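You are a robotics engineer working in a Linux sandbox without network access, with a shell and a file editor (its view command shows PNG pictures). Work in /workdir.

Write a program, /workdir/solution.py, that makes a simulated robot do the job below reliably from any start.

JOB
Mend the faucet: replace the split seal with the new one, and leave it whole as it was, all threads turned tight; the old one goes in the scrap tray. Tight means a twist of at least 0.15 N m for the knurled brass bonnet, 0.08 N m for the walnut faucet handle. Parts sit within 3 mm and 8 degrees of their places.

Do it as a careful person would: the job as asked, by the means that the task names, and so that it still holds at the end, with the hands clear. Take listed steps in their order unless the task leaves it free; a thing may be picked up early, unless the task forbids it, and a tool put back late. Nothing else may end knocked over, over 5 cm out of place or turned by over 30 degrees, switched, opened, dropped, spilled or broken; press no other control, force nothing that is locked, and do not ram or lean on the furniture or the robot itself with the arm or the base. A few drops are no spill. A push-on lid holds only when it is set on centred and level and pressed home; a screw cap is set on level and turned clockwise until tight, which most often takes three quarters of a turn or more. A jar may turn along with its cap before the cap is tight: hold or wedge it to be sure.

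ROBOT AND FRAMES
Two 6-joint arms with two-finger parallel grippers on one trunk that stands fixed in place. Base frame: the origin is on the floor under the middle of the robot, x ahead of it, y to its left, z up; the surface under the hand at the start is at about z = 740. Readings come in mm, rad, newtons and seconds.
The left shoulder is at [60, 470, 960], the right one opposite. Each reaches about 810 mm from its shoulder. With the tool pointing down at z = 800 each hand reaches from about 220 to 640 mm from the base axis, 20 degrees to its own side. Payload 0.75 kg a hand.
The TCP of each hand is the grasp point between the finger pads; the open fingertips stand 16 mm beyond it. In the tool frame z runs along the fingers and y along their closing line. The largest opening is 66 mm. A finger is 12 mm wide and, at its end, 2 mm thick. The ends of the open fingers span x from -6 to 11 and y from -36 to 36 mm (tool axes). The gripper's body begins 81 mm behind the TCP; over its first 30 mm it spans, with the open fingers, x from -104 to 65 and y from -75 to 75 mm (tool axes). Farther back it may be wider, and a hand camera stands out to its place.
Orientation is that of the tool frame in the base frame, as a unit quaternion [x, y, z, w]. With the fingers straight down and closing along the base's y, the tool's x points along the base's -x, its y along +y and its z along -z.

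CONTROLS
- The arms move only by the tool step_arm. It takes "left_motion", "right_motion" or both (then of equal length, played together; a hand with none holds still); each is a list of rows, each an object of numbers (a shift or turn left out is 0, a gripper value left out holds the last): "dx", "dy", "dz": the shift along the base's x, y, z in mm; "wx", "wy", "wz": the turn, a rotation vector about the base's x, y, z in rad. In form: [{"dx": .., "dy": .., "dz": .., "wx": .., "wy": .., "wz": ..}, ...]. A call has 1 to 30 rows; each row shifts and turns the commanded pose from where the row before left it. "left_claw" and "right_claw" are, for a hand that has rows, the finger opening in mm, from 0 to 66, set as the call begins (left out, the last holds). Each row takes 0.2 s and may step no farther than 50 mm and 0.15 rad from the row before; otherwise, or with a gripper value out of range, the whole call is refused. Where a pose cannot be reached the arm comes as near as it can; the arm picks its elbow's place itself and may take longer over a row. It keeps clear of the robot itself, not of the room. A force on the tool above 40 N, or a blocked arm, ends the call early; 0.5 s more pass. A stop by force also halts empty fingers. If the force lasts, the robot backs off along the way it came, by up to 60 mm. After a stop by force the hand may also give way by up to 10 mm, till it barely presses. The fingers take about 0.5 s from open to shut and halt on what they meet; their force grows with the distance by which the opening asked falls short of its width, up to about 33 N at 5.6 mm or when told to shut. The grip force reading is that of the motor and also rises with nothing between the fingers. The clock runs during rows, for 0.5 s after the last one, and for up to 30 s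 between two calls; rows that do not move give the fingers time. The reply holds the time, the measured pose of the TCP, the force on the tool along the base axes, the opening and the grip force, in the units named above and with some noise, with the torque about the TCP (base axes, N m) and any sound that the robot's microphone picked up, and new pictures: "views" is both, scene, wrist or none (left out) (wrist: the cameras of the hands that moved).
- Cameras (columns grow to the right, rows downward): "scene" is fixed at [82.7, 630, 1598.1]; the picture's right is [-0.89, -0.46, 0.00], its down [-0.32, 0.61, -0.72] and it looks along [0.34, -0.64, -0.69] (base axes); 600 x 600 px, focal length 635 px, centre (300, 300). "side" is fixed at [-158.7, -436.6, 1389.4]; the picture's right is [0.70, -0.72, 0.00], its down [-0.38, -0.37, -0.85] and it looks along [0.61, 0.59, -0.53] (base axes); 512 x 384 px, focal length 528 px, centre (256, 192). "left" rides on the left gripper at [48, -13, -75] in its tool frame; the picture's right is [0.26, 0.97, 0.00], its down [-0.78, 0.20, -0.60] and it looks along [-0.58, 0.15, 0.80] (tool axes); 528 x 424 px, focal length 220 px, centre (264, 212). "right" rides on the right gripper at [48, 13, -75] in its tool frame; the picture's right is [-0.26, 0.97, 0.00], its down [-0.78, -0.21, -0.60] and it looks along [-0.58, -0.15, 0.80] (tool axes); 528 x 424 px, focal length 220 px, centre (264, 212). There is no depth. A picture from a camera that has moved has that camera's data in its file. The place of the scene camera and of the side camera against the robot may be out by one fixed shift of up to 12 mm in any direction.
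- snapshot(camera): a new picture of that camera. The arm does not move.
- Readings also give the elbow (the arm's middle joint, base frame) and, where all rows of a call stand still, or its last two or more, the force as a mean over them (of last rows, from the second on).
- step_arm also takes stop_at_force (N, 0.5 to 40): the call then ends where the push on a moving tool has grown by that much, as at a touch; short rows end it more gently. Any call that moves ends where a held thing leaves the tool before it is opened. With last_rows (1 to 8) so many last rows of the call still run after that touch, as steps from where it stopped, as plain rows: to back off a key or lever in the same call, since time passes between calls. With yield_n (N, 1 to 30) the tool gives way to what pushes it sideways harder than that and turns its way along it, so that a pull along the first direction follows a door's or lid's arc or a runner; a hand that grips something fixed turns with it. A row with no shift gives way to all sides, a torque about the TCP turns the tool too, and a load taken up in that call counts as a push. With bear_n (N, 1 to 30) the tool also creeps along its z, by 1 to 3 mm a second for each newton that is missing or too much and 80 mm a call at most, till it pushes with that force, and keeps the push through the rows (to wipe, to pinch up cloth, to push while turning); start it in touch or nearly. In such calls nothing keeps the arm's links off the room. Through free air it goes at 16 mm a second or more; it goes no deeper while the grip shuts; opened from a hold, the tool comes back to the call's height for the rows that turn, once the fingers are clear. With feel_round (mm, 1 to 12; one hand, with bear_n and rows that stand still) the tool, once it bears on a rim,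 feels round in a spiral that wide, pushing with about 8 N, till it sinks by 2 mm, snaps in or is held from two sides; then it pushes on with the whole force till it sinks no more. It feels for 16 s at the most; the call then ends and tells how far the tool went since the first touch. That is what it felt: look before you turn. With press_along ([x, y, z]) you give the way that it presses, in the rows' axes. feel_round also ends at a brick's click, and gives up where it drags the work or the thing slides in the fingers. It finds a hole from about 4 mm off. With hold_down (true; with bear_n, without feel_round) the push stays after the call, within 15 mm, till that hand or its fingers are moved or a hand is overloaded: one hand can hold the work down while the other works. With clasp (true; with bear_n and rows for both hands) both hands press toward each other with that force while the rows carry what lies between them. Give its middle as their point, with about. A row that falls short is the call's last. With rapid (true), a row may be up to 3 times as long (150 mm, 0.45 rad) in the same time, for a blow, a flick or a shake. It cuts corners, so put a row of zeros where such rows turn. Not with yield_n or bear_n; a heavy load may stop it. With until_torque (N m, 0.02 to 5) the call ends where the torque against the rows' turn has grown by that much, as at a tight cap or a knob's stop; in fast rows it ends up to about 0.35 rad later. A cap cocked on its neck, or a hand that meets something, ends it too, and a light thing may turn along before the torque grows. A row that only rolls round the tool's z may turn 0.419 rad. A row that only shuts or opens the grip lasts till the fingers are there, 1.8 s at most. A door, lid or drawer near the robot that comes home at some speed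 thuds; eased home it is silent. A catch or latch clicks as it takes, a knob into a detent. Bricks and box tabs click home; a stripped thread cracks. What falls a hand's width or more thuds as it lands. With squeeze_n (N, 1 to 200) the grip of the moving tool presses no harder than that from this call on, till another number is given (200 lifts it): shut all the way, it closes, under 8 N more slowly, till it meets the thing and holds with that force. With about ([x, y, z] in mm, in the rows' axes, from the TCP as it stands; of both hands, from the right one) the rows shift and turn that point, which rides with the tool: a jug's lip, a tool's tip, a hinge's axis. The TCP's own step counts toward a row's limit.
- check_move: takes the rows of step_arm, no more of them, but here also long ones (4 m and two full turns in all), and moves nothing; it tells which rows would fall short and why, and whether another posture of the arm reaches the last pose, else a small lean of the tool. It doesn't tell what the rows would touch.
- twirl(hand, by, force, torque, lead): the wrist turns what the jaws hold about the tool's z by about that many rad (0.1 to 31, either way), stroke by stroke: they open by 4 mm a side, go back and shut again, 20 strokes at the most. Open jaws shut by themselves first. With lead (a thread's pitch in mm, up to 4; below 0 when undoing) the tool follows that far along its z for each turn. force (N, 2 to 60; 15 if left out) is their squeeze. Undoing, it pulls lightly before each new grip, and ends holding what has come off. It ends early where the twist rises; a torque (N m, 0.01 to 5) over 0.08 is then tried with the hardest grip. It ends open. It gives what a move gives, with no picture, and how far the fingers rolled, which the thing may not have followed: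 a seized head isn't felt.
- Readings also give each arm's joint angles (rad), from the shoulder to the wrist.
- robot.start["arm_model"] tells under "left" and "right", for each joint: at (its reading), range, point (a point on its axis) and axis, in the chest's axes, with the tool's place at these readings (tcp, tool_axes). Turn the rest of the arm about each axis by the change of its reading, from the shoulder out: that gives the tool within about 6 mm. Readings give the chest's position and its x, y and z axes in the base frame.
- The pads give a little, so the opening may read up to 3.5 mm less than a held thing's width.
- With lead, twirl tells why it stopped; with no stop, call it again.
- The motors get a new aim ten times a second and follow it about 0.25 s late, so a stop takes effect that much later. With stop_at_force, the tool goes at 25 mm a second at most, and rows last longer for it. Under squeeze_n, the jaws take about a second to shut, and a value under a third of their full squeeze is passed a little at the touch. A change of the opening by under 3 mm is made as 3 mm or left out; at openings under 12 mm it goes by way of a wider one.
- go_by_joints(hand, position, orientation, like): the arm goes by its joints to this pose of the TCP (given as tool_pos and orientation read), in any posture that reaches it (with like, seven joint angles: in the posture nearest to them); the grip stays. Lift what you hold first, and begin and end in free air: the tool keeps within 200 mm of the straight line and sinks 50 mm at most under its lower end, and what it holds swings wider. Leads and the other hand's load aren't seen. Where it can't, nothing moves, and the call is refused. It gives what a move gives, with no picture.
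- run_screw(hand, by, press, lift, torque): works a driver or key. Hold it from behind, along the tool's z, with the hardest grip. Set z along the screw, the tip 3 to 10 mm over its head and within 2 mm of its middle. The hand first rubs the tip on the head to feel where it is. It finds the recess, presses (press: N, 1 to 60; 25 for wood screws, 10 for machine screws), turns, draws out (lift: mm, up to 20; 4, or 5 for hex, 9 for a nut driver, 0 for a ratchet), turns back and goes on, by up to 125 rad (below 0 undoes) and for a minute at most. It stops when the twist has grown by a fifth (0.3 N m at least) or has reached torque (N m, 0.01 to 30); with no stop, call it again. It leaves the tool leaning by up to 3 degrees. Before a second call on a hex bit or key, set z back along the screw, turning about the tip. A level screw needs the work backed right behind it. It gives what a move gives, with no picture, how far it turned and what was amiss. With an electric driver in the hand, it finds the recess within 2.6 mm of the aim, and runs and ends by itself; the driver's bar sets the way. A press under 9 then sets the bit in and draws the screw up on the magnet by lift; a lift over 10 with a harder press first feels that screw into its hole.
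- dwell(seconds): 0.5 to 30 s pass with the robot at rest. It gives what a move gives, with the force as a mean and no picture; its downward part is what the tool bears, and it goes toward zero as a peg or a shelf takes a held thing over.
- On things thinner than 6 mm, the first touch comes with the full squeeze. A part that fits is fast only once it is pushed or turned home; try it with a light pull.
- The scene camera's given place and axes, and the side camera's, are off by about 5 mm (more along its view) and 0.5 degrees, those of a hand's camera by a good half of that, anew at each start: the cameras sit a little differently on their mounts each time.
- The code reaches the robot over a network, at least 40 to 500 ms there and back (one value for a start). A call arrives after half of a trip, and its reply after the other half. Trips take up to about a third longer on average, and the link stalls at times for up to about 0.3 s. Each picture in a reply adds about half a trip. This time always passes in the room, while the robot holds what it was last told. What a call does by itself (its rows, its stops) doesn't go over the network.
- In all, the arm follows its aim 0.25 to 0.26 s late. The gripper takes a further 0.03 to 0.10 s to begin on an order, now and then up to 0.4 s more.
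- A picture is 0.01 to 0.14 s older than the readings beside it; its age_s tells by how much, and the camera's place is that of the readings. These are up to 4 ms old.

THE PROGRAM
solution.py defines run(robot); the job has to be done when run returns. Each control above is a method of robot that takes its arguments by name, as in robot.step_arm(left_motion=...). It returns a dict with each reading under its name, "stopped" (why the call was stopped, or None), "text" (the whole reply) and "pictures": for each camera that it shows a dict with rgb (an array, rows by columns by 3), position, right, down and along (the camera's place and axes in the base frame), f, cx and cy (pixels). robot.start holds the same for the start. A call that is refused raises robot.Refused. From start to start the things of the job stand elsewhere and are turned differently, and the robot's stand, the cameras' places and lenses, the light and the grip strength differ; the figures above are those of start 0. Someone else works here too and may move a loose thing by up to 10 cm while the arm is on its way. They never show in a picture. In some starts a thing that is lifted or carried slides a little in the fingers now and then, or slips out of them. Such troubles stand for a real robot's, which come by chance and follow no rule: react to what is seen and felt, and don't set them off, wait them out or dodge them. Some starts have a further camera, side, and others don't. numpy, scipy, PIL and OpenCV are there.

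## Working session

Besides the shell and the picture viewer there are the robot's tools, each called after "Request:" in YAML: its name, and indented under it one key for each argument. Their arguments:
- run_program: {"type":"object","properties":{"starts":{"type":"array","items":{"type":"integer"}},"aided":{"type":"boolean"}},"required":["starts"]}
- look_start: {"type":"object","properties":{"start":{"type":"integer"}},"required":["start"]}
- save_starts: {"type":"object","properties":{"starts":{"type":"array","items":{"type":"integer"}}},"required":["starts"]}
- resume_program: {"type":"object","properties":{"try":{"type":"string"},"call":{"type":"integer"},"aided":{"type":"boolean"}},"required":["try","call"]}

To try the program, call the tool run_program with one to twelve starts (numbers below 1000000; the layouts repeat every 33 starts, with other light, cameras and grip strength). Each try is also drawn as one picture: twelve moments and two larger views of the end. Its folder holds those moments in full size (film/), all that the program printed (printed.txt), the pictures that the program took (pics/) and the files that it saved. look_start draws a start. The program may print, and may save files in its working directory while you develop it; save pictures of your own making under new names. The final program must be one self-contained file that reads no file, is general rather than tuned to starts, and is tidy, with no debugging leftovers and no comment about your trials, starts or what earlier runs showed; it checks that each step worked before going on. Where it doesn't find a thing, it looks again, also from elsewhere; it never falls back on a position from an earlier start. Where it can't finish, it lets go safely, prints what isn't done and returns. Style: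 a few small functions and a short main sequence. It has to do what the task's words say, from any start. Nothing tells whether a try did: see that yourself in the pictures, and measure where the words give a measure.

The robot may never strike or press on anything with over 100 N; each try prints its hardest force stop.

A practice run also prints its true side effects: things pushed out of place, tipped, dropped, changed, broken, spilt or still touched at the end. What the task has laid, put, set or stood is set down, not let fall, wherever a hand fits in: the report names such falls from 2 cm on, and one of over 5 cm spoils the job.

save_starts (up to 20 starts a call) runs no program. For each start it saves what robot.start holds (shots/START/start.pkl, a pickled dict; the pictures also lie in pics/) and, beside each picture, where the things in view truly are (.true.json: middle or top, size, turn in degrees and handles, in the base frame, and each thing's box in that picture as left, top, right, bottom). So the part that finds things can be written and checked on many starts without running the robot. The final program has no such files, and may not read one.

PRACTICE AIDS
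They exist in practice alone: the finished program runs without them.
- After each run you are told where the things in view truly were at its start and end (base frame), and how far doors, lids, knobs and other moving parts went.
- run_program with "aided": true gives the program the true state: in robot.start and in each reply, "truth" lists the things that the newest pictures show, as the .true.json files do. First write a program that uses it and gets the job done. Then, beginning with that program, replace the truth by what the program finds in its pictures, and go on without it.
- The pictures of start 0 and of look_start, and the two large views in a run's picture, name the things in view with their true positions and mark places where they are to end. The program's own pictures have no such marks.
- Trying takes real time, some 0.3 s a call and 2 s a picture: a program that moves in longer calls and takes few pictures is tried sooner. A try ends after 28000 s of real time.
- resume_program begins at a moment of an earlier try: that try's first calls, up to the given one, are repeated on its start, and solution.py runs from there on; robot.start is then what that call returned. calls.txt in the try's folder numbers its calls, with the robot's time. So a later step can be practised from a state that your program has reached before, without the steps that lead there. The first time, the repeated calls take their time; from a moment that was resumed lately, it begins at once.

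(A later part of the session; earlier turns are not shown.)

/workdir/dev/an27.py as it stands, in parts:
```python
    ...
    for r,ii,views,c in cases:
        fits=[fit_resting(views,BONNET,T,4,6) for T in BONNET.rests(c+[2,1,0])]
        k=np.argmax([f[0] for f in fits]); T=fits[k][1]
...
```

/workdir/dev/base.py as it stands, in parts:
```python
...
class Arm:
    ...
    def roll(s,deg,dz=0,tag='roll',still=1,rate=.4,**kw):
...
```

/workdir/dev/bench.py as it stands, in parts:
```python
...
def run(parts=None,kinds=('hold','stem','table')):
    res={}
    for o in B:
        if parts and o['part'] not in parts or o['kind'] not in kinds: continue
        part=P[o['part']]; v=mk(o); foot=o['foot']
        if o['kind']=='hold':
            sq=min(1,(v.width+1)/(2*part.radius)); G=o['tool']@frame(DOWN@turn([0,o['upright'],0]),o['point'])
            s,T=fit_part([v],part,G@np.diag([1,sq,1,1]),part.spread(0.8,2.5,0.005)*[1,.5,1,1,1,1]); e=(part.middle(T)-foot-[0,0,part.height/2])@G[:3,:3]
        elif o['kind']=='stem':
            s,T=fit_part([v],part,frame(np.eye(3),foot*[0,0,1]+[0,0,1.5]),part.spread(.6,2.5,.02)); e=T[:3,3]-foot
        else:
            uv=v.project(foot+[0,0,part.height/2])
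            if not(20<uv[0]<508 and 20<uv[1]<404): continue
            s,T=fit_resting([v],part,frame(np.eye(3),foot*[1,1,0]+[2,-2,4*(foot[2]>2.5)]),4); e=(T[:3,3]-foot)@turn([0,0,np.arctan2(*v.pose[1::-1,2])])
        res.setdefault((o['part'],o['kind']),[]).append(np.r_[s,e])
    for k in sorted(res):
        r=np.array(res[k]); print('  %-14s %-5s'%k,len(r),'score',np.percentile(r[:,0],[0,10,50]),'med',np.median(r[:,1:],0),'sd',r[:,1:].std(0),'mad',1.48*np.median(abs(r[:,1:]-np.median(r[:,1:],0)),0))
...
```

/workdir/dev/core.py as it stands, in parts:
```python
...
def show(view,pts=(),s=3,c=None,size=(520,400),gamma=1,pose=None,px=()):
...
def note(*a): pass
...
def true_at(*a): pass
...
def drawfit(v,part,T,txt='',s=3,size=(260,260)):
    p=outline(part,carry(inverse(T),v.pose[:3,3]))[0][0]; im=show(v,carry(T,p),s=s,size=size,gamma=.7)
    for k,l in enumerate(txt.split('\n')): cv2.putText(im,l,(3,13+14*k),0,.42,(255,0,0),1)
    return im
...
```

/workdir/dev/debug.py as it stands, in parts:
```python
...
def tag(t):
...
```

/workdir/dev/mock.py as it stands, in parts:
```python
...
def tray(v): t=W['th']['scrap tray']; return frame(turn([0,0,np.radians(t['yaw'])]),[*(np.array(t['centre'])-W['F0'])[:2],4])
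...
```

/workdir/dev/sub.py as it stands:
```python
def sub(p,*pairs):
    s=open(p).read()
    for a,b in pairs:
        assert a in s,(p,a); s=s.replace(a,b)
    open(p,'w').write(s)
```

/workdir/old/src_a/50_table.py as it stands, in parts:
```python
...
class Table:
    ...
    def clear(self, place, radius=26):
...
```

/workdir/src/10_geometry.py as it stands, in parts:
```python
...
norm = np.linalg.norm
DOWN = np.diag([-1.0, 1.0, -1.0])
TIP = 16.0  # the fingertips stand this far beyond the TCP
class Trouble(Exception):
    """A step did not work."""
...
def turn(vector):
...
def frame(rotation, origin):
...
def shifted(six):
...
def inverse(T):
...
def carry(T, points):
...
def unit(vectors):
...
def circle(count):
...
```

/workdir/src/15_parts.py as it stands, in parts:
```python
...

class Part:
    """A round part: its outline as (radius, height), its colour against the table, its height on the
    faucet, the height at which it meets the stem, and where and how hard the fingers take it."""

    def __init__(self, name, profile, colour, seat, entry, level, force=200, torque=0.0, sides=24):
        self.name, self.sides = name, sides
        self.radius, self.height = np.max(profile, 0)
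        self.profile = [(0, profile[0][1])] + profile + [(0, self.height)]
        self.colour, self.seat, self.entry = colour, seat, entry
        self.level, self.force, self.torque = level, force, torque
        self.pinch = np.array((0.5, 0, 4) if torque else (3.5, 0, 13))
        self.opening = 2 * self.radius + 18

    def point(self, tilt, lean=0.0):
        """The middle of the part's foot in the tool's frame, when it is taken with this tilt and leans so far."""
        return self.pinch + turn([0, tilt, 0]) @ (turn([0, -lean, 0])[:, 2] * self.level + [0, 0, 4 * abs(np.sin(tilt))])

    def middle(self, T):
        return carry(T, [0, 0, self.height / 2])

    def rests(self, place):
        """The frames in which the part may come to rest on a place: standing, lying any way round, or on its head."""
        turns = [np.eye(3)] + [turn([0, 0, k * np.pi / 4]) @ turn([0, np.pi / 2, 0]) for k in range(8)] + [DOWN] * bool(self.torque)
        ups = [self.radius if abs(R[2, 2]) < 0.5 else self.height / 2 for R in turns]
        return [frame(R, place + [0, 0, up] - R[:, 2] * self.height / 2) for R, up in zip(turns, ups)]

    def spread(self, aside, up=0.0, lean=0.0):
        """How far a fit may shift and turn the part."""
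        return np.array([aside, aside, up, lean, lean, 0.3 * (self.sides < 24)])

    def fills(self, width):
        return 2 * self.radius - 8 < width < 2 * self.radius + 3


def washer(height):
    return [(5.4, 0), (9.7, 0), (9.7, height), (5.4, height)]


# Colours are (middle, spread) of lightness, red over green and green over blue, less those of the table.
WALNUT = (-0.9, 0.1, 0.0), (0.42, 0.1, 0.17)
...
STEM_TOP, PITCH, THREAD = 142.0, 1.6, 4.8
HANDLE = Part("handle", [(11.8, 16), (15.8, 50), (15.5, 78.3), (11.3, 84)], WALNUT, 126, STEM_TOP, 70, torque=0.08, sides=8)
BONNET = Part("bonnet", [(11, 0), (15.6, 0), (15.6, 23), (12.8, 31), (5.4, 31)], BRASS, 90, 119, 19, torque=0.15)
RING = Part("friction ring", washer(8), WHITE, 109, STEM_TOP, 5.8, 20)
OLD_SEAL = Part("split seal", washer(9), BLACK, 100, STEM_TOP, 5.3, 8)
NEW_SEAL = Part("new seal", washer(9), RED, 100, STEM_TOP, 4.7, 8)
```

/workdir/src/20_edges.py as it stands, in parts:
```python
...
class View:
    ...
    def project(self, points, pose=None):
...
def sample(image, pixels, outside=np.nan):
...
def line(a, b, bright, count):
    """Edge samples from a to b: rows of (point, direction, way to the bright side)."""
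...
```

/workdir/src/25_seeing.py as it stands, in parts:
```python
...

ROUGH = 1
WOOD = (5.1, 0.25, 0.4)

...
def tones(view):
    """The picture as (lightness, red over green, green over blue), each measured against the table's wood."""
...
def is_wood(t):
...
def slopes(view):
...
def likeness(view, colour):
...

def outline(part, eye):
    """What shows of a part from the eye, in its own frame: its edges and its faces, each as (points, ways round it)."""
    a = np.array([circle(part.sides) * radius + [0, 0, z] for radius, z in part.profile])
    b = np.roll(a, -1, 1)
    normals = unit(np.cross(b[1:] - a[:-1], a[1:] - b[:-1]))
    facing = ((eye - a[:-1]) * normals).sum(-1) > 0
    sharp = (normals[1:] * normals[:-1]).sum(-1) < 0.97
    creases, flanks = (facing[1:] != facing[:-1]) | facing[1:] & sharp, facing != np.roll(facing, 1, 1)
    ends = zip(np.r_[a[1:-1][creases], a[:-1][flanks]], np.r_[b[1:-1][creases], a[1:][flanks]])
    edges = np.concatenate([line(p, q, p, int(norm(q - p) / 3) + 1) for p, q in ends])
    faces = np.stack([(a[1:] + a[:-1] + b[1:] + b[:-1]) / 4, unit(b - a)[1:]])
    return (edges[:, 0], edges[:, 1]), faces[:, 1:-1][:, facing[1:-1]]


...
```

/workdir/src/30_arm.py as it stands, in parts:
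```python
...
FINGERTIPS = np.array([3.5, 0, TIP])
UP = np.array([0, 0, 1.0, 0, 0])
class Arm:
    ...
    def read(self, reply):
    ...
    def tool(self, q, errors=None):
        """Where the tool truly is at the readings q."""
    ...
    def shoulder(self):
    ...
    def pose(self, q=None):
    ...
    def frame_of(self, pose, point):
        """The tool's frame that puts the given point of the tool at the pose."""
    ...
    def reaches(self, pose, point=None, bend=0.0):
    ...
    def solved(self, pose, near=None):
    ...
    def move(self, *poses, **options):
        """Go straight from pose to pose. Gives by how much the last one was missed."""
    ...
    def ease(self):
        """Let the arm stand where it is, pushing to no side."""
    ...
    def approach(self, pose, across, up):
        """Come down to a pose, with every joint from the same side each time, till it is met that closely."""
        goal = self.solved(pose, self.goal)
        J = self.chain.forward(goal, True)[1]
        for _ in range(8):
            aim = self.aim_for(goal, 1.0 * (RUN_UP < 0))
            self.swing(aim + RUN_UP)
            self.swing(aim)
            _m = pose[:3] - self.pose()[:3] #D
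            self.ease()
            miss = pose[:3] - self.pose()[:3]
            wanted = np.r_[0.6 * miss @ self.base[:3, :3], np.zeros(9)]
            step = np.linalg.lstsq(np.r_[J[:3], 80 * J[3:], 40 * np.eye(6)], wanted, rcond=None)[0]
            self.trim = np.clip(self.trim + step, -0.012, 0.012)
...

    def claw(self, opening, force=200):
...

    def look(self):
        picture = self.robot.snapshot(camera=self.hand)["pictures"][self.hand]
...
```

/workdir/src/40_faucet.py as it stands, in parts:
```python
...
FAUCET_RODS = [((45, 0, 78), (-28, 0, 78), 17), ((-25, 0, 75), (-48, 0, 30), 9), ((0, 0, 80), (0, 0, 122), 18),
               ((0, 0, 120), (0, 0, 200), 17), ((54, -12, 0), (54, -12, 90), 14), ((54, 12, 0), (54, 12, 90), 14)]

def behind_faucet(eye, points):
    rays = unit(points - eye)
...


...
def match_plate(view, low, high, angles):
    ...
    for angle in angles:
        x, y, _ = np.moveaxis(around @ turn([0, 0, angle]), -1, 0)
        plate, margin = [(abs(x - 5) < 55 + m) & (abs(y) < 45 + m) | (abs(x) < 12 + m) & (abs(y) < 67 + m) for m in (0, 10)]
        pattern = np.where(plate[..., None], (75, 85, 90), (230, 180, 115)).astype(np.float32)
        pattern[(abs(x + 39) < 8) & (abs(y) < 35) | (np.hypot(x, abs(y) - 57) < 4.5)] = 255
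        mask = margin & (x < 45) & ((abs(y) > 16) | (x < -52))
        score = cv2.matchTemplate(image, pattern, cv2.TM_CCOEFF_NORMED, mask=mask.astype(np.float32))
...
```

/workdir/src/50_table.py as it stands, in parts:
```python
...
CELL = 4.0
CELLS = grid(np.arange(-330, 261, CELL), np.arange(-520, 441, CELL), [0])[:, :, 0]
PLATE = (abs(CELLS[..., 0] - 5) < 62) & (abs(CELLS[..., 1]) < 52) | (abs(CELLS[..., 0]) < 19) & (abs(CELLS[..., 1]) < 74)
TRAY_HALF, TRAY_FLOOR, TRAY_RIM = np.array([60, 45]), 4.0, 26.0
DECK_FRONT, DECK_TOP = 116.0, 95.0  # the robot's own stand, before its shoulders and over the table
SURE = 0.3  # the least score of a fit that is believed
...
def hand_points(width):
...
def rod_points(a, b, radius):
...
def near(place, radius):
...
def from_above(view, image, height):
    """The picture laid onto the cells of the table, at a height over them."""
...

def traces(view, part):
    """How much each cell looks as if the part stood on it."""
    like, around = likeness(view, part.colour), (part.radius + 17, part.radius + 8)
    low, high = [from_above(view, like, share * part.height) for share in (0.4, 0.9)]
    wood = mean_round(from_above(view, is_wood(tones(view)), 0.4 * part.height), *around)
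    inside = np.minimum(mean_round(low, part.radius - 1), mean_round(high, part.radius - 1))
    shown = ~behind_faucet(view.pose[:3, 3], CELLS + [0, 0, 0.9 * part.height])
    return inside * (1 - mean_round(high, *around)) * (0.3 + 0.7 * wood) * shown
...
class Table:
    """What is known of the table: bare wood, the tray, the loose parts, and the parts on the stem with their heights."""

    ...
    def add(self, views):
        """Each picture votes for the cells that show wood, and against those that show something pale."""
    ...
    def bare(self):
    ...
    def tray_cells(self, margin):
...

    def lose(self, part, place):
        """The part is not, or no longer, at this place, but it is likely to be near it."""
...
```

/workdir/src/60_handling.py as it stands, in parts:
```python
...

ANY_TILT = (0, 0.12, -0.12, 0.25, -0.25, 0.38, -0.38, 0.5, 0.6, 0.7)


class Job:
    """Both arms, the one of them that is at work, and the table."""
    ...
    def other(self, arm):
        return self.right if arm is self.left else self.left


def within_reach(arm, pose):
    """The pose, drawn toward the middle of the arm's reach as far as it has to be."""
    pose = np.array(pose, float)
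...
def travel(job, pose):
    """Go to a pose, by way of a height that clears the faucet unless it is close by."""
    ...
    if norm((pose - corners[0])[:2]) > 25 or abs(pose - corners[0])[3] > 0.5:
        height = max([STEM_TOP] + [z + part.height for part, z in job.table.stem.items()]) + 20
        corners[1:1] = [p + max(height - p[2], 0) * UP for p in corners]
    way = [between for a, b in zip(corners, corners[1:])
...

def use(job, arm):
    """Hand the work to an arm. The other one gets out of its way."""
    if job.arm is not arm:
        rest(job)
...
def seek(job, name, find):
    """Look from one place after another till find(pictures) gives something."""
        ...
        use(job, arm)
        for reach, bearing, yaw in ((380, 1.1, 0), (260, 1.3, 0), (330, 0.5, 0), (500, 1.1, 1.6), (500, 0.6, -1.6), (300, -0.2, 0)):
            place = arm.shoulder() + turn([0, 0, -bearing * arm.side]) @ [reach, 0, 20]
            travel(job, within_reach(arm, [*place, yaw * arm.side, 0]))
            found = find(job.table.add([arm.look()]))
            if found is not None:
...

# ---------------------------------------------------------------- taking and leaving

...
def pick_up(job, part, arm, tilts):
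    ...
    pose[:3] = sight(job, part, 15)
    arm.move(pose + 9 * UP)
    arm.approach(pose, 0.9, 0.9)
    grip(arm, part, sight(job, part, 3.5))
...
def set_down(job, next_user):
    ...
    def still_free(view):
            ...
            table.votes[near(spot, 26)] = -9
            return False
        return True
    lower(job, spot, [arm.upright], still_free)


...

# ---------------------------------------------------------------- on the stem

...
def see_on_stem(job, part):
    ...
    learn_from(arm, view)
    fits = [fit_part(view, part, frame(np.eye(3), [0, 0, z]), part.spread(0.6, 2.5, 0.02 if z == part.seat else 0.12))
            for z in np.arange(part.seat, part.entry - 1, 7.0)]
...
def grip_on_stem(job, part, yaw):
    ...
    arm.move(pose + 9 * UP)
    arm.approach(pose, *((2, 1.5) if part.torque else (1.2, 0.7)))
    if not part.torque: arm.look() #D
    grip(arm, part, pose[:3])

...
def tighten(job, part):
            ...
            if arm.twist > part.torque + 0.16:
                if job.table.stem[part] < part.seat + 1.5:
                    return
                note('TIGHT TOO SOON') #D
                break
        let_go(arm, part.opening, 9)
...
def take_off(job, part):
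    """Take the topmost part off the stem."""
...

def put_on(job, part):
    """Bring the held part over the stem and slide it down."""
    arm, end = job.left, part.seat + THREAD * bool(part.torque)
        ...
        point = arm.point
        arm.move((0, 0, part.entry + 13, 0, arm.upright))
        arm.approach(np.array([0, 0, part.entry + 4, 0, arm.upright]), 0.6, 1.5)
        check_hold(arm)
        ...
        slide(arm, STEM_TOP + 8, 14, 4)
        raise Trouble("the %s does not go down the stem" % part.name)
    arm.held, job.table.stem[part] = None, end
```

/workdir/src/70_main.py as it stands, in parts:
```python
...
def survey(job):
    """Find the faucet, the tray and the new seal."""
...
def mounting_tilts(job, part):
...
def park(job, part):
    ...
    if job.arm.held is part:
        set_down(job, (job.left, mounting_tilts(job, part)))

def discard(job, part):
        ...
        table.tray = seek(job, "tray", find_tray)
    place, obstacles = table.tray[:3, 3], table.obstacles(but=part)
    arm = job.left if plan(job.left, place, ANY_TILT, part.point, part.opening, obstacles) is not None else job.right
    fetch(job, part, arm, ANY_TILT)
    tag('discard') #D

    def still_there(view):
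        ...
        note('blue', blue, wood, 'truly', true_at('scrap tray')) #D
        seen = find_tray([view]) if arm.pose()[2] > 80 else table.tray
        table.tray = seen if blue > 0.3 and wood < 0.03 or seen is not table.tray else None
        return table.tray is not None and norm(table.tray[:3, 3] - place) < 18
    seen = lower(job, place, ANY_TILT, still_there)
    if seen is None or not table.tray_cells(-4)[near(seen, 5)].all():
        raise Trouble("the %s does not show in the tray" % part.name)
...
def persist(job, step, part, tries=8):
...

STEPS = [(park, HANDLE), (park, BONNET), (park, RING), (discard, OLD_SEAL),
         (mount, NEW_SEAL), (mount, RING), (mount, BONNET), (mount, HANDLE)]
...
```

```bash
cd /workdir && cat > /tmp/ed4.py <<'E'
import sys,re; sys.path.insert(0,'dev')
s=open('src/25_seeing.py').read()
i=s.index('def outline')
s=s[:i]+'''def outline(part, T, view):
    """What shows of a part at T: its edges and its faces as (points, ways) in its own frame, and the faces' areas."""
    a = np.array([circle(part.sides) * radius + [0, 0, z] for radius, z in part.profile])
    b = np.roll(a, -1, 1)
    normals = np.cross(b[1:] - a[:-1], a[1:] - b[:-1])
    areas = (unit(carry(inverse(T), view.pose[:3, 3]) - a[:-1]) * normals).sum(-1)
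    facing, sharp = areas > 0, (unit(normals[1:]) * unit(normals[:-1])).sum(-1) < 0.97
    creases, flanks = (facing[1:] != facing[:-1]) | facing[1:] & sharp, facing != np.roll(facing, 1, 1)
    ends = zip(np.r_[a[1:-1][creases], a[:-1][flanks]], np.r_[b[1:-1][creases], a[1:][flanks]])
    edges = np.concatenate([line(p, q, p, int(norm(q - p) / 3) + 1) for p, q in ends])
    facing[[0, -1]] = False
    return (edges[:, 0], edges[:, 1]), ((a[1:] + a[:-1] + b[1:] + b[:-1])[facing] / 4, unit(b - a)[1:][facing]), areas[facing]


def placed(points, turns, feet):
    return points @ turns.transpose(0, 2, 1) + feet[:, None]


def steps(view, points, ways, turns, feet):
    """How clearly, from 0 to 1, the picture has a step across these ways at these points, in each of many frames."""
    at, ahead = [view.project(placed(p, turns, feet)) for p in (points, points + ways)]
    along, (right, down) = unit(ahead - at), slopes(view)
    step = norm(sample(right, at, 0) * along[..., 1:] - sample(down, at, 0) * along[..., :1], axis=-1)
    return step / (step + 0.07)


def plainness(view, part, T):
    """How free of steps the faces of a part at T are. A knurl that runs the wrong way spoils it."""
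    _, faces, areas = outline(part, T, view)
    return 1 - steps(view, *faces, T[None, :3, :3], T[None, :3, 3])[0] @ areas / areas.sum()


def fit_part(views, part, guess, spread, rounds=8):
    """Shift and turn a part about its gripped middle till its edges and colour match the pictures.

    The spread says how far it may be from the guess, along and about the guess's axes.
    Gives a score from 0 to 1 and the part's frame.
    """
    pivot, spread, random = np.array([0, 0, part.level]), np.array(spread, float), np.random.default_rng(0)
    best, T = np.zeros(6), guess
    for size in 1.2 * 0.6 ** np.arange(rounds):
        trials = np.r_[[best], best + size * random.standard_normal((int(300 + 1500 * size), 6))]
        turns = guess[:3, :3] @ Rotation.from_euler("XYZ", (trials * spread)[:, 3:]).as_matrix()
        feet, scores = carry(guess, pivot + (trials * spread)[:, :3]) - turns @ pivot, 0
        for view in views:
            edges, faces, _ = outline(part, T, view)
            colour = sample(likeness(view, part.colour), view.project(placed(faces[0], turns, feet)), 0)
            scores += steps(view, *edges, turns, feet).mean(1) * np.sqrt(colour.mean(1)) / len(views)
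        i = (scores * (1 - 0.01 * (trials ** 2 * (spread > 0)).sum(1))).argmax()
        best, T = trials[i], frame(turns[i], feet[i])
    return scores[i], T


def fit_resting(views, part, guesses):
    """The best fit of a part that may shift and turn, on what it rests on, from one of several frames."""
    fits = []
    for guess in guesses:
        up = np.abs(guess[2, :3])
        fits.append(fit_part(views, part, guess, np.r_[(1 - up) * (4, 4, 3 + 0.1 * part.height), 0.3 * up]))
    return max(fits, key=lambda fit: fit[0] * sum(plainness(view, part, fit[1]) for view in views))
'''
s=s.replace('ROUGH = 1\n','')
open('src/25_seeing.py','w').write(s)
from sub import sub
sub('dev/core.py',("outline(part,carry(inverse(T),v.pose[:3,3]))[0][0]","outline(part,T,v)[0][0]"))
sub('dev/bench.py',("fit_resting([v],part,frame(np.eye(3),foot*[1,1,0]+[2,-2,4*(foot[2]>2.5)]),4)","fit_resting([v],part,[frame(np.eye(3),foot*[1,1,0]+[2,-2,4*(foot[2]>2.5)])])"))
sub('dev/an27.py',("fits=[fit_resting(views,BONNET,T,4,6) for T in BONNET.rests(c+[2,1,0])]","fits=[fit_resting(views,BONNET,[T]) for T in BONNET.rests(c+[2,1,0])]; fits=[(s*np.mean([plainness(v,BONNET,T) for v in views]),T) for s,T in fits]"))
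E
python3 /tmp/ed4.py; 
cat > /tmp/oldh.py <<'E'
import sys; sys.path.insert(0,'dev')
import bench,core
from core import *
for prof in ([(11.3, 0), (11.7, 12.3), (15.5, 78.3), (11.1, 84)],[(11.8, 16), (15.8, 50), (15.5, 78.3), (11.3, 84)],[(11,0),(11.8, 16), (15.8, 50), (15.5, 78.3), (11.3, 84)]):
    HANDLE.profile=[(0,prof[0][1])]+prof+[(0,84)]; print(prof); bench.run(['handle'])
E
(python3 /tmp/oldh.py > /tmp/b1.txt &  python3 dev/an27.py "[1]" > /tmp/b2.txt; wait); cat /tmp/b1.txt /tmp/b2.txt
```

```text
[(11.3, 0), (11.7, 12.3), (15.5, 78.3), (11.1, 84)]
  handle         hold  30 score [0.35 0.37 0.43] med [-1.48 -0.18  1.09] sd [0.9  0.51 0.73] mad [0.93 0.49 0.71]
  handle         stem  30 score [0.49 0.51 0.53] med [-0.8   0.46  0.42] sd [0.9  0.79 0.56] mad [0.51 0.85 0.66]
  handle         table 27 score [0.42 0.44 0.52] med [-0.48 -0.05  0.  ] sd [0.47 0.52 0.  ] mad [0.36 0.45 0.  ]
[(11.8, 16), (15.8, 50), (15.5, 78.3), (11.3, 84)]
  handle         hold  30 score [0.5  0.5  0.55] med [-0.71 -0.03  0.4 ] sd [0.81 0.53 0.67] mad [1.09 0.46 0.65]
  handle         stem  30 score [0.49 0.54 0.57] med [ 0.35 -0.24 -0.07] sd [0.52 0.59 0.52] mad [0.56 0.37 0.44]
  handle         table 27 score [0.48 0.51 0.6 ] med [0.19 0.06 0.  ] sd [0.46 0.43 0.  ] mad [0.36 0.37 0.  ]
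[(11, 0), (11.8, 16), (15.8, 50), (15.5, 78.3), (11.3, 84)]
  handle         hold  30 score [0.43 0.47 0.5 ] med [-1.02 -0.14  0.5 ] sd [0.76 0.55 0.68] mad [0.82 0.51 0.69]
  handle         stem  30 score [0.48 0.51 0.54] med [-0.31  0.37 -0.17] sd [1.1  0.77 0.47] mad [0.65 0.62 0.53]
  handle         table 27 score [0.44 0.47 0.55] med [-0.07  0.06  0.  ] sd [0.49 0.45 0.  ] mad [0.32 0.44 0.  ]
   026_start1 (17,) [21. 27. 28. 16. 16. 34. 14. 14. 27. 24.] 5 yaw 180
   026_start1 (20,) [22. 33. 33. 19. 18. 31. 31. 25. 23. 22.] 1 yaw 1
   026_start1 (20, 21) [23. 27. 26. 18. 20. 21. 21. 16. 27. 20.] 8 yaw -1
   026_start8 (17,) [17. 18. 31. 31. 31. 15. 18. 23. 22. 16.] 2 yaw 89
   026_start8 (20,) [25. 29. 28. 37. 31. 30. 34. 34. 29. 28.] 3 yaw 91
   026_start8 (21,) [29. 18. 20. 42. 42. 25. 25. 39. 18. 26.] 3 yaw 92
   026_start8 (20, 21) [26. 22. 23. 38. 38. 20. 21. 33. 22. 28.] 4 yaw 90
   026_start10 (17,) [27. 22. 22. 23. 23. 26. 26. 20. 18. 21.] 0 yaw 0
   026_start10 (20,) [25. 40. 40. 23. 26. 47. 47. 46. 29. 31.] 6 yaw -149
   026_start10 (21,) [31. 32. 31. 26. 26. 42. 42. 29. 29. 30.] 6 yaw -150
   026_start10 (20, 21) [26. 33. 33. 23. 23. 43. 43. 23. 24. 28.] 6 yaw -150
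   62 (0,) [24. 24. 25. 23. 20. 30. 31. 19. 20. 21.] 6 yaw -129
   62 (5,) [17. 26. 26. 18. 18. 15. 29. 27. 18. 18.] 6 yaw -136
   62 (6,) [19. 21. 22. 22. 21. 28. 28. 27. 23. 18.] 6 yaw -135
   62 (0, 6) [19. 22. 22. 22. 19. 29. 30. 29. 20. 20.] 6 yaw -133
   025_start55 pick bonnet [44. 21. 13. 24. 23. 24. 24. 24. 24. 25.] 0 yaw 0
   024_start4 seek bonnet [0. 0. 0. 0. 0. 0. 0. 0. 0. 0.] 0 yaw 0
   025_start54 set bonnet [41. 19. 21. 21. 21. 23. 23. 23. 20. 22.] 0 yaw 0
   025_start47 pick bonnet [39. 23. 21. 21. 20. 25. 24. 29. 19. 20.] 0 yaw 0
   025_start57 set bonnet [40. 21. 23. 23. 19. 17. 18. 18. 17. 21.] 0 yaw 0
   024_start4 seek bonnet [0. 0. 0. 0. 0. 0. 0. 1. 0. 0.] 7 yaw -98
   024_start0 pick bonnet [41. 24. 22. 20. 24. 23. 24. 25. 25. 22.] 0 yaw 0
   024_start16 pick bonnet [40. 24. 22. 23. 24. 25. 19. 19. 20. 20.] 0 yaw 0
```

```bash
cd /workdir && cat > /tmp/ed5.py <<'E'
import sys,re; sys.path.insert(0,'dev')
from sub import sub
def between(path,a,b,new):
    s=open(path).read(); i=s.index(a); j=s.index(b,i) if b else len(s)
    open(path,'w').write(s[:i]+new+s[j:])

between('src/15_parts.py','class Part:','def washer','''class Part:
    """A round part: its outline as (radius, height), its colour against the table, its height on the faucet,
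    the height at which it meets the stem, where and how hard the fingers take it, the twist that makes it
    tight, how its axis slopes when it lies, and from how much of a lean it comes to stand by itself."""

    def __init__(self, name, profile, colour, seat, entry, level, force=200, torque=0.0, sides=24, slope=0.0, lean=0.55):
        self.name, self.colour, self.sides, self.slope, self.lean = name, colour, sides, slope, lean
        self.radius, self.height = np.max(profile, 0)
        self.profile = [(0, profile[0][1])] + profile + [(0, self.height)]
        self.seat, self.entry, self.level, self.force, self.torque = seat, entry, level, force, torque
        self.pinch = np.array((0.5, 0, 4) if torque else (3.5, 0, 13))
        self.opening = 2 * self.radius + 18

    def point(self, tilt, lean=0.0):
        """The middle of the part's foot in the tool's frame, when it is taken with this tilt and leans so far."""
        return self.pinch + turn([0, tilt, 0]) @ (turn([0, -lean, 0])[:, 2] * self.level + [0, 0, 4 * abs(np.sin(tilt))])

    def middle(self, T):
        return carry(T, [0, 0, self.height / 2])

    def depth(self, lean):
        """How far the leaning part reaches below the middle of its foot."""
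        return max(radius * abs(np.sin(lean)) - z * np.cos(lean) for radius, z in self.profile + [(self.profile[1][0], 0)])

    def rests(self, place):
        """The frames in which the part may come to rest on a place: standing, lying any way round, or on its head."""
        turns = [(0, 0)] + [(k * np.pi / 4, np.pi / 2 - self.slope) for k in range(8)] + [(0, np.pi)] * bool(self.torque)
        return [frame(turn([0, 0, yaw]), place) @ shifted([-np.sin(lean) * self.height / 2, 0, self.depth(lean), 0, lean, 0])
                for yaw, lean in turns]

    def spread(self, aside, up, lean=0.0):
        """How far a fit may shift and turn the part."""
        return np.array([aside, aside, up, lean, lean, 0.3 * (self.sides < 24)])

    def fills(self, width):
        return 2 * self.radius - 8 < width < 2 * self.radius + 3


''')
sub('src/15_parts.py',('WALNUT, 126, STEM_TOP, 70, torque=0.08, sides=8)','WALNUT, 126, STEM_TOP, 70,\n              torque=0.08, sides=8, slope=0.09, lean=0.1)'))
sub('src/25_seeing.py',('''    return max(fits, key=lambda fit: fit[0] * sum(plainness(view, part, fit[1]) for view in views))''',
'''    return max(fits, key=lambda fit: fit[0] * (1 + 0.1 * fit[1][2, 2]) * sum(plainness(view, part, fit[1]) for view in views))'''))

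sub('src/30_arm.py',
('''        goal = self.solved(pose, self.goal)
        J = self.chain''','''        if self.move(pose + 9 * UP)[2] < -9:
            raise Trouble("something is in the way of the %s hand" % self.hand)
        goal = self.solved(pose, self.goal)
        J = self.chain'''),
('''    def look(self):''','''    def work_with(self, T):
        """Take the foot of a part at the frame T as the tool's point, and note the tilt that stands it upright."""
        held = inverse(self.tool(self.q)) @ T
        self.point, self.upright = held[:3, 3] * [1, 0, 1], np.arctan2(*-held[[0, 2], 2])

    def look(self):'''))

sub('src/40_faucet.py',
('''def behind_faucet''','''def on_plate(points, margin=0):
    """Which points lie over the faucet's foot plate or its two tabs."""
    x, y = points[..., 0], abs(points[..., 1])
    return (abs(x - 5) < 55 + margin) & (y < 45 + margin) | (abs(x) < 12 + margin) & (y < 67 + margin)


def behind_faucet'''),
('''        x, y, _ = np.moveaxis(around @ turn([0, 0, angle]), -1, 0)
        plate, margin = [(abs(x - 5) < 55 + m) & (abs(y) < 45 + m) | (abs(x) < 12 + m) & (abs(y) < 67 + m) for m in (0, 10)]
        pattern = np.where(plate[..., None], (75, 85, 90), (230, 180, 115)).astype(np.float32)''',
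'''        turned = around @ turn([0, 0, angle])
        x, y = turned[..., 0], turned[..., 1]
        pattern = np.where(on_plate(turned)[..., None], (75, 85, 90), (230, 180, 115)).astype(np.float32)'''),
('mask = margin & (x < 45)','mask = on_plate(turned, 10) & (x < 45)'))

sub('src/50_table.py',
('''PLATE = (abs(CELLS[..., 0] - 5) < 62) & (abs(CELLS[..., 1]) < 52) | (abs(CELLS[..., 0]) < 19) & (abs(CELLS[..., 1]) < 74)
''','''PLATE, PLATE_TOP, BOARD_TOP = on_plate(CELLS, 7), 7.5, 12.0
'''),
('''def traces(view, part):
    """How much each cell looks as if the part stood on it."""''','''def traces(view, part, height):
    """How much each cell looks as if the part rested on it and were that high."""'''),
('share * part.height) for share','share * height) for share'),('0.4 * part.height), *around','0.4 * height), *around'),('0, 0.9 * part.height])','0, 0.9 * height])'),
('''    """What is known of the table: bare wood, the tray, the loose parts, and the parts on the stem with their heights."""''',
 '''    """What is known of the table: bare wood, the tray, the loose parts' frames, and the heights of those on the stem."""'''))
between('src/50_table.py','    def lose(self',None,'''    def floors(self, place):
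        """The heights at which a part may rest at this place. What is not bare table may be the peg board."""
        if self.tray_cells(-8)[near(place, 4)].any():
            return [TRAY_FLOOR]
        if on_plate(place):
            return [PLATE_TOP]
        return [0] if (self.bare() | PLATE)[near(place, 30)].mean() > 0.8 else [0, BOARD_TOP]

    def lose(self, part, place):
        """The part is not, or no longer, at this place, but it is likely to be near it."""
        self.places.pop(part, None)
        self.stem.pop(part, None)
        self.lost.setdefault(part, []).append(place * [1, 1, 0])

    def find(self, views, part, any_way=False):
        """Look for a loose part in these pictures, standing or any way up, and note its frame. Gives that, or None.

        The farther from where it was last, and the oftener it was sought in vain at a spot, the better it has to show.
        """
        heights = [part.height] + [2 * part.radius] * any_way
        maps = np.array([np.max([traces(view, part, height) for height in heights], 0) for view in views])
        likely = ndimage.binary_dilation(self.bare(), iterations=6) & ~PLATE | self.tray_cells(0)
        total = maps.sum(0) * np.maximum(likely, 0.5 * any_way) * ~self.leaflet
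        known, lost, best = self.places.get(part), self.lost.get(part, []), (SURE, None)
        last = ([] if known is None else [part.middle(known)]) + lost
        guesses = last[:known is not None]
        for _ in range(3):
            for guess in guesses:
                total[near(guess, 20 + 0.3 * part.height * any_way)] = 0
            if total.max() > 0.08:
                guesses.append(CELLS.reshape(-1, 3)[total.argmax()])
        for guess in guesses:
            expected = known is not None and guess is guesses[0]
            rests = [T for z in self.floors(guess) for T in part.rests(np.r_[guess[:2], z])[:None if any_way else 1]]
            shown = views if any_way else [views[maps[:, near(guess, 8)].sum(1).argmax()]]
            score, T = fit_resting(shown, part, [known] if expected and not any_way else rests)
            note('find', part.name, 'guess', guess[:2], 'score', score, part.middle(T), 'axis', T[:3, 2], 'truly', true_at(part)) #D
            if not expected:
                score *= 0.7 + 0.3 * max([0] + [1 - norm((guess - place)[:2]) / 300 for place in last[:1]])
                score *= 0.8 ** sum(norm((part.middle(T) - place)[:2]) < 15 for place in lost[1:])
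            if score > best[0]:
                best, self.places[part] = (score, T), T
            if score > 1.5 * SURE:
                break
        return best[1]

    def obstacles(self, but=None):
        """Points on all that a hand must not meet. What is not wood is taken as low, but the leaflet slopes up."""
        covered, heights, floor = ~self.bare() & ~PLATE & ~self.tray_cells(16), np.full(PLATE.shape, 30.0), 0
        for part, T in self.places.items():
            covered &= ~near(part.middle(T), 22)
            if part is but:
                heights[near(part.middle(T), 55)], floor = BOARD_TOP, T[2, 3] - part.depth(np.arccos(T[2, 2].clip(-1, 1)))
        covered = ndimage.binary_opening(covered, np.ones((2, 2)))
        heights[self.leaflet] = np.minimum(np.cumsum(self.leaflet, 0) * CELL * 2.8, 270)[self.leaflet]
        heights[self.deck] = DECK_TOP
        points = [np.c_[CELLS[covered][:, :2], heights[covered]], CELLS[PLATE] + [0, 0, 6]]
        points += [CELLS[self.tray_cells(2) & ~self.tray_cells(-6)] + [0, 0, z] for z in (TRAY_RIM / 2, TRAY_RIM)]
        points += [rod_points(*rod) for rod in FAUCET_RODS[:2] + FAUCET_RODS[4:] + [((0, 0, 80), (0, 0, STEM_TOP), 11)]]
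        parts = [(part, frame(np.eye(3), [0, 0, z])) for part, z in self.stem.items()] + list(self.places.items())
        points += [rod_points(T[:3, 3], carry(T, [0, 0, part.height]), part.radius) for part, T in parts if part is not but]
        points = np.concatenate(points)
        return cKDTree(points[points[:, 2] > floor + 1])


# ---------------------------------------------------------------- choosing poses

YAWS = np.linspace(-2.8, 2.8, 17)
ANY_TILT = (0, 0.12, -0.12, 0.25, -0.25, 0.38, -0.38, 0.5, 0.6, 0.7)


def ways_to_take(arm, part, T, tilts):
    """The choices (effort, pose, tool's point) for taking a part at T. A lying one is taken across its axis."""
    lean = np.arccos(T[2, 2].clip(-1, 1))
    turns = [(yaw, lean) for yaw in YAWS]
    if np.sin(lean) > 0.5:
        axis = turn([0, 0, -arm.bearing(T[:3, 3])]) @ T[:3, 2]
        turns = [(np.arctan2(way * axis[1], way * axis[0]), -way * lean) for way in (1, -1)]
    return [(25 * abs(tilt - lean) + 2 * abs(yaw), np.r_[T[:3, 3], yaw, tilt], part.point(tilt, lean))
            for tilt in tilts for yaw, lean in turns]


def ways_to_leave(arm, place, leans):
    """The choices for setting the held part down at a place, leaning by one of these angles."""
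    return [(60 * abs(lean) + 2 * abs(yaw), np.r_[place + [0, 0, arm.held.depth(lean)], yaw, arm.upright + lean], arm.point)
            for lean in leans for yaw in YAWS if abs(arm.upright + lean) < 1.6]


def plan(arm, choices, obstacles, width=50):
    """The easiest of the choices that the hand can come down to, clear of all things. Gives (pose, point) or None."""
    best, hand = (np.inf, None), hand_points(width)
    for effort, pose, point in sorted(choices, key=lambda choice: choice[0]):
        if effort >= best[0]:
            break
        points = carry(arm.frame_of(pose, point), hand)
        gaps = obstacles.query(np.r_[points, points + [0, 0, 50]], distance_upper_bound=25)[0]
        gap = min(gaps.min(), points[hand[:, 2] < -55, 2].min(), 25)
        cost, beyond = effort + 1.5 * (25 - gap), np.r_[8 * unit(pose[:2] - arm.shoulder()[:2]), 0, 0, 0]
        if gap > 6 and cost < best[0] and all(arm.reaches(pose + beyond + rise * UP, point) for rise in (0, 50)):
            best = (cost, (pose.copy(), point))
    return best[1]


def free_spot(table, arm, leans, next_arm, tilts):
    """A bare spot near the faucet where one arm can leave its part and the next can take it at one of the tilts."""
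    gap = ndimage.distance_transform_edt(table.bare() & ~table.tray_cells(4)) * CELL
    cost = 0.25 * norm(CELLS, axis=-1) + 1.5 * np.maximum(60 - gap, 0) + np.maximum(CELLS[..., 0], 0)
    cost[(gap < 24) | near(np.zeros(2), 105)] = np.inf
    for part, T in table.places.items():
        away = norm((CELLS - part.middle(T))[..., :2], axis=-1) - 0.3 * part.height * (T[2, 2] < 0.5)
        cost += np.maximum(95 - away, 0) + np.where(away < 42, np.inf, 0)
    for user in (arm, next_arm):
        reach = norm(CELLS[..., :2] - user.shoulder()[:2], axis=-1)
        cost += np.maximum(reach - (500 if arm is next_arm else 570), 0) + np.maximum(340 - reach, 0)
    part, obstacles = arm.held, table.obstacles()
    for _ in range(16):
        spot = CELLS.reshape(-1, 3)[cost.argmin()]
        users = (arm, ways_to_leave(arm, spot, leans)), (next_arm, ways_to_take(next_arm, part, frame(np.eye(3), spot), tilts))
        if np.isfinite(cost.min()) and all(plan(user, choices, obstacles, part.opening) for user, choices in users):
            return spot
        cost[near(spot, 22)] = np.inf
    return None
''')

sub('src/60_handling.py',
('''ANY_TILT = (0, 0.12, -0.12, 0.25, -0.25, 0.38, -0.38, 0.5, 0.6, 0.7)


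''',''),
('''        return self.right if arm is self.left else self.left
''','''        return self.right if arm is self.left else self.left

    def nearest(self, T):
        return sorted((self.left, self.right), key=lambda arm: norm(arm.shoulder() - T[:3, 3]))
'''),
('job.table.stem.items()]) + 20\n','job.table.stem.items()]) + 20 + max(TIP - arm.point[2], 0)\n'),
('''        use(job, arm)
        for reach, bearing, yaw in ((380, 1.1, 0), (260, 1.3, 0), (330, 0.5, 0), (500, 1.1, 1.6), (500, 0.6, -1.6), (300, -0.2, 0)):
''','''        for reach, bearing, yaw in ((380, 1.1, 0), (260, 1.3, 0), (330, 0.5, 0), (500, 1.1, 1.6), (500, 0.6, -1.6), (300, -0.2, 0)):
            use(job, arm)
            arm.point = arm.point if arm.held else FINGERTIPS
'''))
between('src/60_handling.py','# ---------------------------------------------------------------- taking and leaving','# ---------------------------------------------------------------- on the stem','''def examine(job, part):
    """Look closely from two sides at what seems to be a lost part. Gives its frame, or None."""
    table, T, views = job.table, job.table.places[part], []
    arm, place = job.nearest(T)[0], part.middle(T) * [1, 1, 0]
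    use(job, arm)
    tag('examine ' + part.name) #D
    arm.claw(60)
    arm.point = FINGERTIPS
    for side in (-1, 1):
        choices = [(0.3 * z + 9 * abs(yaw - side) + 25 * abs(tilt), np.r_[place + [0, 0, z], yaw, tilt], FINGERTIPS)
                   for z in (part.height + 45, 125, 165) for yaw in YAWS for tilt in (0, 0.3)]
        choice = plan(arm, choices, table.obstacles(), 60)
        travel(job, choice[0] if choice else within_reach(arm, np.r_[place, side, 0] + 240 * UP))
        views.append(arm.look())
    if table.find(views, part, any_way=True) is None:
        table.lose(part, place)
    return table.places.get(part)


# ---------------------------------------------------------------- taking and leaving

def grip(arm, part, T):
    """Shut the fingers on a part at the frame T."""
    arm.claw(0, part.force)
    arm.work_with(T)
    note('grip', part.name, 'point', arm.point, 'upright', arm.upright, 'truly', true_at(part)) #D
    if not part.fills(arm.width):
        raise Trouble("the fingers missed the " + part.name)


def check_hold(arm):
    """See how far the part has slid in the fingers, and work with that from now on. Gives the picture.

    Only the washers, which the very fingertips hold, are likely to tip in them as well.
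    """
    part, view = arm.held, arm.look()
    squash = min(1.0, (arm.width + 1) / (2 * part.radius))
    guess = arm.tool(view.q) @ frame(DOWN @ turn([0, arm.upright, 0]) * [1, squash, 1], arm.point)
    score, T = fit_part([view], part, guess, part.spread(0.8, 2.5) * [1, 0.5, 1, 1, 1, 1])
    _D = np.linalg.inv(guess) @ T; note('hold', part.name, score, _D[:3, 3], 'at', T[:3, 3], 'truly', true_at(part)) #D
    if not part.torque:
        other, tipped = fit_part([view], part, guess, (2, 0.4, 3, 0.02, 0.2, 0))
        if other > 1.12 * score:
            score, T = other, tipped
            note('SHIFTED', score, T[:3, 2], T[:3, 3]) #D
    if not part.fills(arm.width) or score < 0.5 * SURE:
        raise Trouble("the %s does not show in the fingers" % part.name)
    arm.work_with(arm.tool(arm.q) @ inverse(arm.tool(view.q)) @ T)
    return view


def let_go(arm, opening, lift=48):
    """Open the fingers and lift them off the part."""
    arm.ease()
    arm.claw(opening)
    arm.held = None
    arm.move(within_reach(arm, arm.pose(arm.goal) + lift * UP))


def sight(job, part, allowed):
    """See the part's frame. It may be no farther than allowed from where it was thought to be."""
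    was = part.middle(job.table.places[part])
    T = job.table.find(job.table.add([job.arm.look()]), part)
    if T is None or norm(part.middle(T) - was) > 15:
        job.table.lose(part, was)
    if T is None or norm(part.middle(T) - was) > allowed:
        raise Trouble("the %s is not where it was" % part.name)
    return T


def pick_up(job, part, arm, tilts):
    """Take a part from the table: with this arm at one of the tilts if that can be done, else in any way."""
    table = job.table
    if part not in table.places:
        seek(job, part.name, lambda views: None if table.find(views, part, any_way=True) is None else examine(job, part))
    T = table.places[part]
    for arm, tilts in [(arm, tilts if T[2, 2] > 0.9 else ANY_TILT)] + [(a, ANY_TILT) for a in job.nearest(T)]:
        if arm.finger_view is None:
            use(job, arm)
        choice = plan(arm, ways_to_take(arm, part, T, tilts), table.obstacles(but=part), part.opening)
        if choice:
            break
    else:
        table.lose(part, part.middle(T))
        raise Trouble("no hand gets at the " + part.name)
    use(job, arm)
    tag('pick ' + part.name) #D
    arm.claw(part.opening)
    pose, arm.point = choice
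    travel(job, pose + 50 * UP)
    pose[:3] = sight(job, part, 15)[:3, 3]
    arm.approach(pose, 0.9, 0.9)
    T = sight(job, part, 3.5)
    table.lose(part, part.middle(T))
    grip(arm, part, T)
    arm.held, table.lost[part], table.votes[near(part.middle(T), 24) & (T[2, 3] < 1)] = part, [], 2
    arm.move(arm.pose(arm.goal) + 30 * UP)
    check_hold(arm)


def lower(job, place, leans, still_free):
    """Set the held part down at a place by touch, after still_free(picture) has had a last look at that."""
    arm, part = job.arm, job.arm.held
    choice = plan(arm, ways_to_leave(arm, place, leans), job.table.obstacles(), part.opening)
    if not choice:
        raise Trouble("the %s hand cannot set the %s down there" % (arm.hand, part.name))
    pose = choice[0]
    for over in (np.r_[place + [0, 0, 110], pose[3], pose[4].clip(0, 0.3)], pose + 30 * UP):
        travel(job, within_reach(arm, over))
        if not still_free(check_hold(arm)):
            raise Trouble("the place for the %s has changed" % part.name)
    pose[2] = place[2] + part.depth(pose[4] - arm.upright)
    arm.approach(pose + 7 * UP, 2.5, 2.5)
    for depth in range(2, 24, 3):
        if arm.move(pose - depth * UP)[2] < -1.5:
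            break
    note('set', part.name, arm.pose(), 'upright', arm.upright, 'truly', true_at(part)) #D
    let_go(arm, part.opening)
    job.table.places[part] = frame(np.eye(3), place)
    return job.table.find([arm.look()], part)


def set_down(job, next_arm, tilts):
    """Stand the held part on the table, or failing that lay it down, where the next arm can take it at these tilts."""
    arm, table, part = job.arm, job.table, job.arm.held
    tag('set ' + part.name) #D
    leaning = np.arange(-5, 6) / 5 * part.lean
    for leans in ([0], leaning, np.r_[leaning - np.pi / 2, leaning + np.pi / 2]):
        spot = free_spot(table, arm, leans, next_arm, tilts)
        if spot is not None:
            break
    else:
        raise Trouble("there is no room on the table for the " + part.name)

    def still_free(view):
        covered = from_above(view, ~is_wood(tones(view)), 0)[near(spot, 18)].mean()
        note('covered', covered) #D
        if covered > 0.25 and arm.pose()[2] > 80:
            table.votes[near(spot, 26)] = -9
            return False
        return True
    lower(job, spot, leans, still_free)
    if len(leans) > 1 or abs(arm.upright) > 0.8:
        table.lose(part, spot)


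def fetch(job, part, arm, tilts):
    """Get a part into this hand at one of the tilts, by way of the table if it has to change hands or grip."""
    for _ in range(5):
        if part in job.table.stem:
            take_off(job, part)
        elif job.arm.held is not part:
            pick_up(job, part, arm, tilts)
        if job.arm is arm and min(tilts) - 0.04 < arm.upright < max(tilts) + 0.04:
            return
        set_down(job, arm, tilts)
    raise Trouble("the %s does not come into the %s hand" % (part.name, arm.hand))


''')
sub('src/60_handling.py',
('fits = [fit_part(view, part,','fits = [fit_part([view], part,'),
('''    arm.move(pose + 9 * UP)
    arm.approach(pose, *((2''','''    arm.approach(pose, *((2'''),
('grip(arm, part, pose[:3])','grip(arm, part, frame(np.eye(3), pose[:3]))'),
('''        arm.move((0, 0, part.entry + 13, 0, arm.upright))
''',''),
('''                if job.table.stem[part] < part.seat + 1.5:
                    return
''','''                if job.table.stem[part] < part.seat + 1.5:
                    arm.move(arm.pose(arm.goal) - [0, 0, 0, 0.1, 0])
                    return
'''),
('''def put_on(job, part):
    """Bring the held part over the stem and slide it down."""''','''def put_on(job, part):
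    """Bring the held part over the stem and slide it down. Tells whether it went; if not, it is lifted off again."""'''),
('''        raise Trouble("the %s does not go down the stem" % part.name)
    arm.held, job.table.stem[part] = None, end
''','''        return False
    arm.held, job.table.stem[part] = None, end
    return True
'''))
sub('src/70_main.py',
('set_down(job, (job.left, mounting_tilts(job, part)))','set_down(job, job.left, mounting_tilts(job, part))'),
('''    place, obstacles = table.tray[:3, 3], table.obstacles(but=part)
    arm = job.left if plan(job.left, place, ANY_TILT, part.point, part.opening, obstacles) is not None else job.right
    fetch(job, part, arm, ANY_TILT)
''','''    place = table.tray[:3, 3]
    reached = plan(job.left, ways_to_take(job.left, part, table.tray, ANY_TILT[:8]), table.obstacles(but=part), part.opening)
    fetch(job, part, job.left if reached else job.right, ANY_TILT)
'''),
('if arm.pose()[2] > 80 else table.tray','if job.arm.pose()[2] > 80 else table.tray'),
('''    seen = lower(job, place, ANY_TILT, still_there)
    if seen is None or not table.tray_cells(-4)[near(seen, 5)].all():''','''    seen = lower(job, place, np.subtract(ANY_TILT, job.arm.upright), still_there)
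    if seen is None or not table.tray_cells(-4)[near(seen[:3, 3], 5)].all():'''),
('''        put_on(job, part)
''','''        if not put_on(job, part):
            set_down(job, arm, mounting_tilts(job, part))
            job.table.lose(part, arm.pose()[:3])
            raise Trouble("the %s does not go down the stem" % part.name)
'''))
between('src/70_main.py','STEPS = [',None,'''def withdraw(job):
    """Set down what a hand still holds, and take the hands clear."""
    for step in (regroup, lambda _: job.arm.held and set_down(job, job.arm, ANY_TILT), rest):
        try:
            step(job)
        except Trouble as trouble:
            print("While withdrawing:", trouble)


STEPS = [(park, HANDLE), (park, BONNET), (park, RING), (discard, OLD_SEAL),
         (mount, NEW_SEAL), (mount, RING), (mount, BONNET), (mount, HANDLE)]


def run(robot):
    job, steps = Job(robot), list(STEPS)
    try:
        survey(job)
        while steps:
            persist(job, *steps[0])
            steps.pop(0)
        print("The faucet is mended.")
    except Trouble as trouble:
        note('GAVE UP', _tb.format_exc()) #D
        print("Stopped: %s. Not done: %s." % (trouble, ", ".join(step.__name__ + " the " + part.name for step, part in steps)))
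    if job.table:
        withdraw(job)
''')
E
python3 /tmp/ed5.py && ./build.sh && ./build.sh final
```

```text
1470 solution.py
1385 solution.py
```

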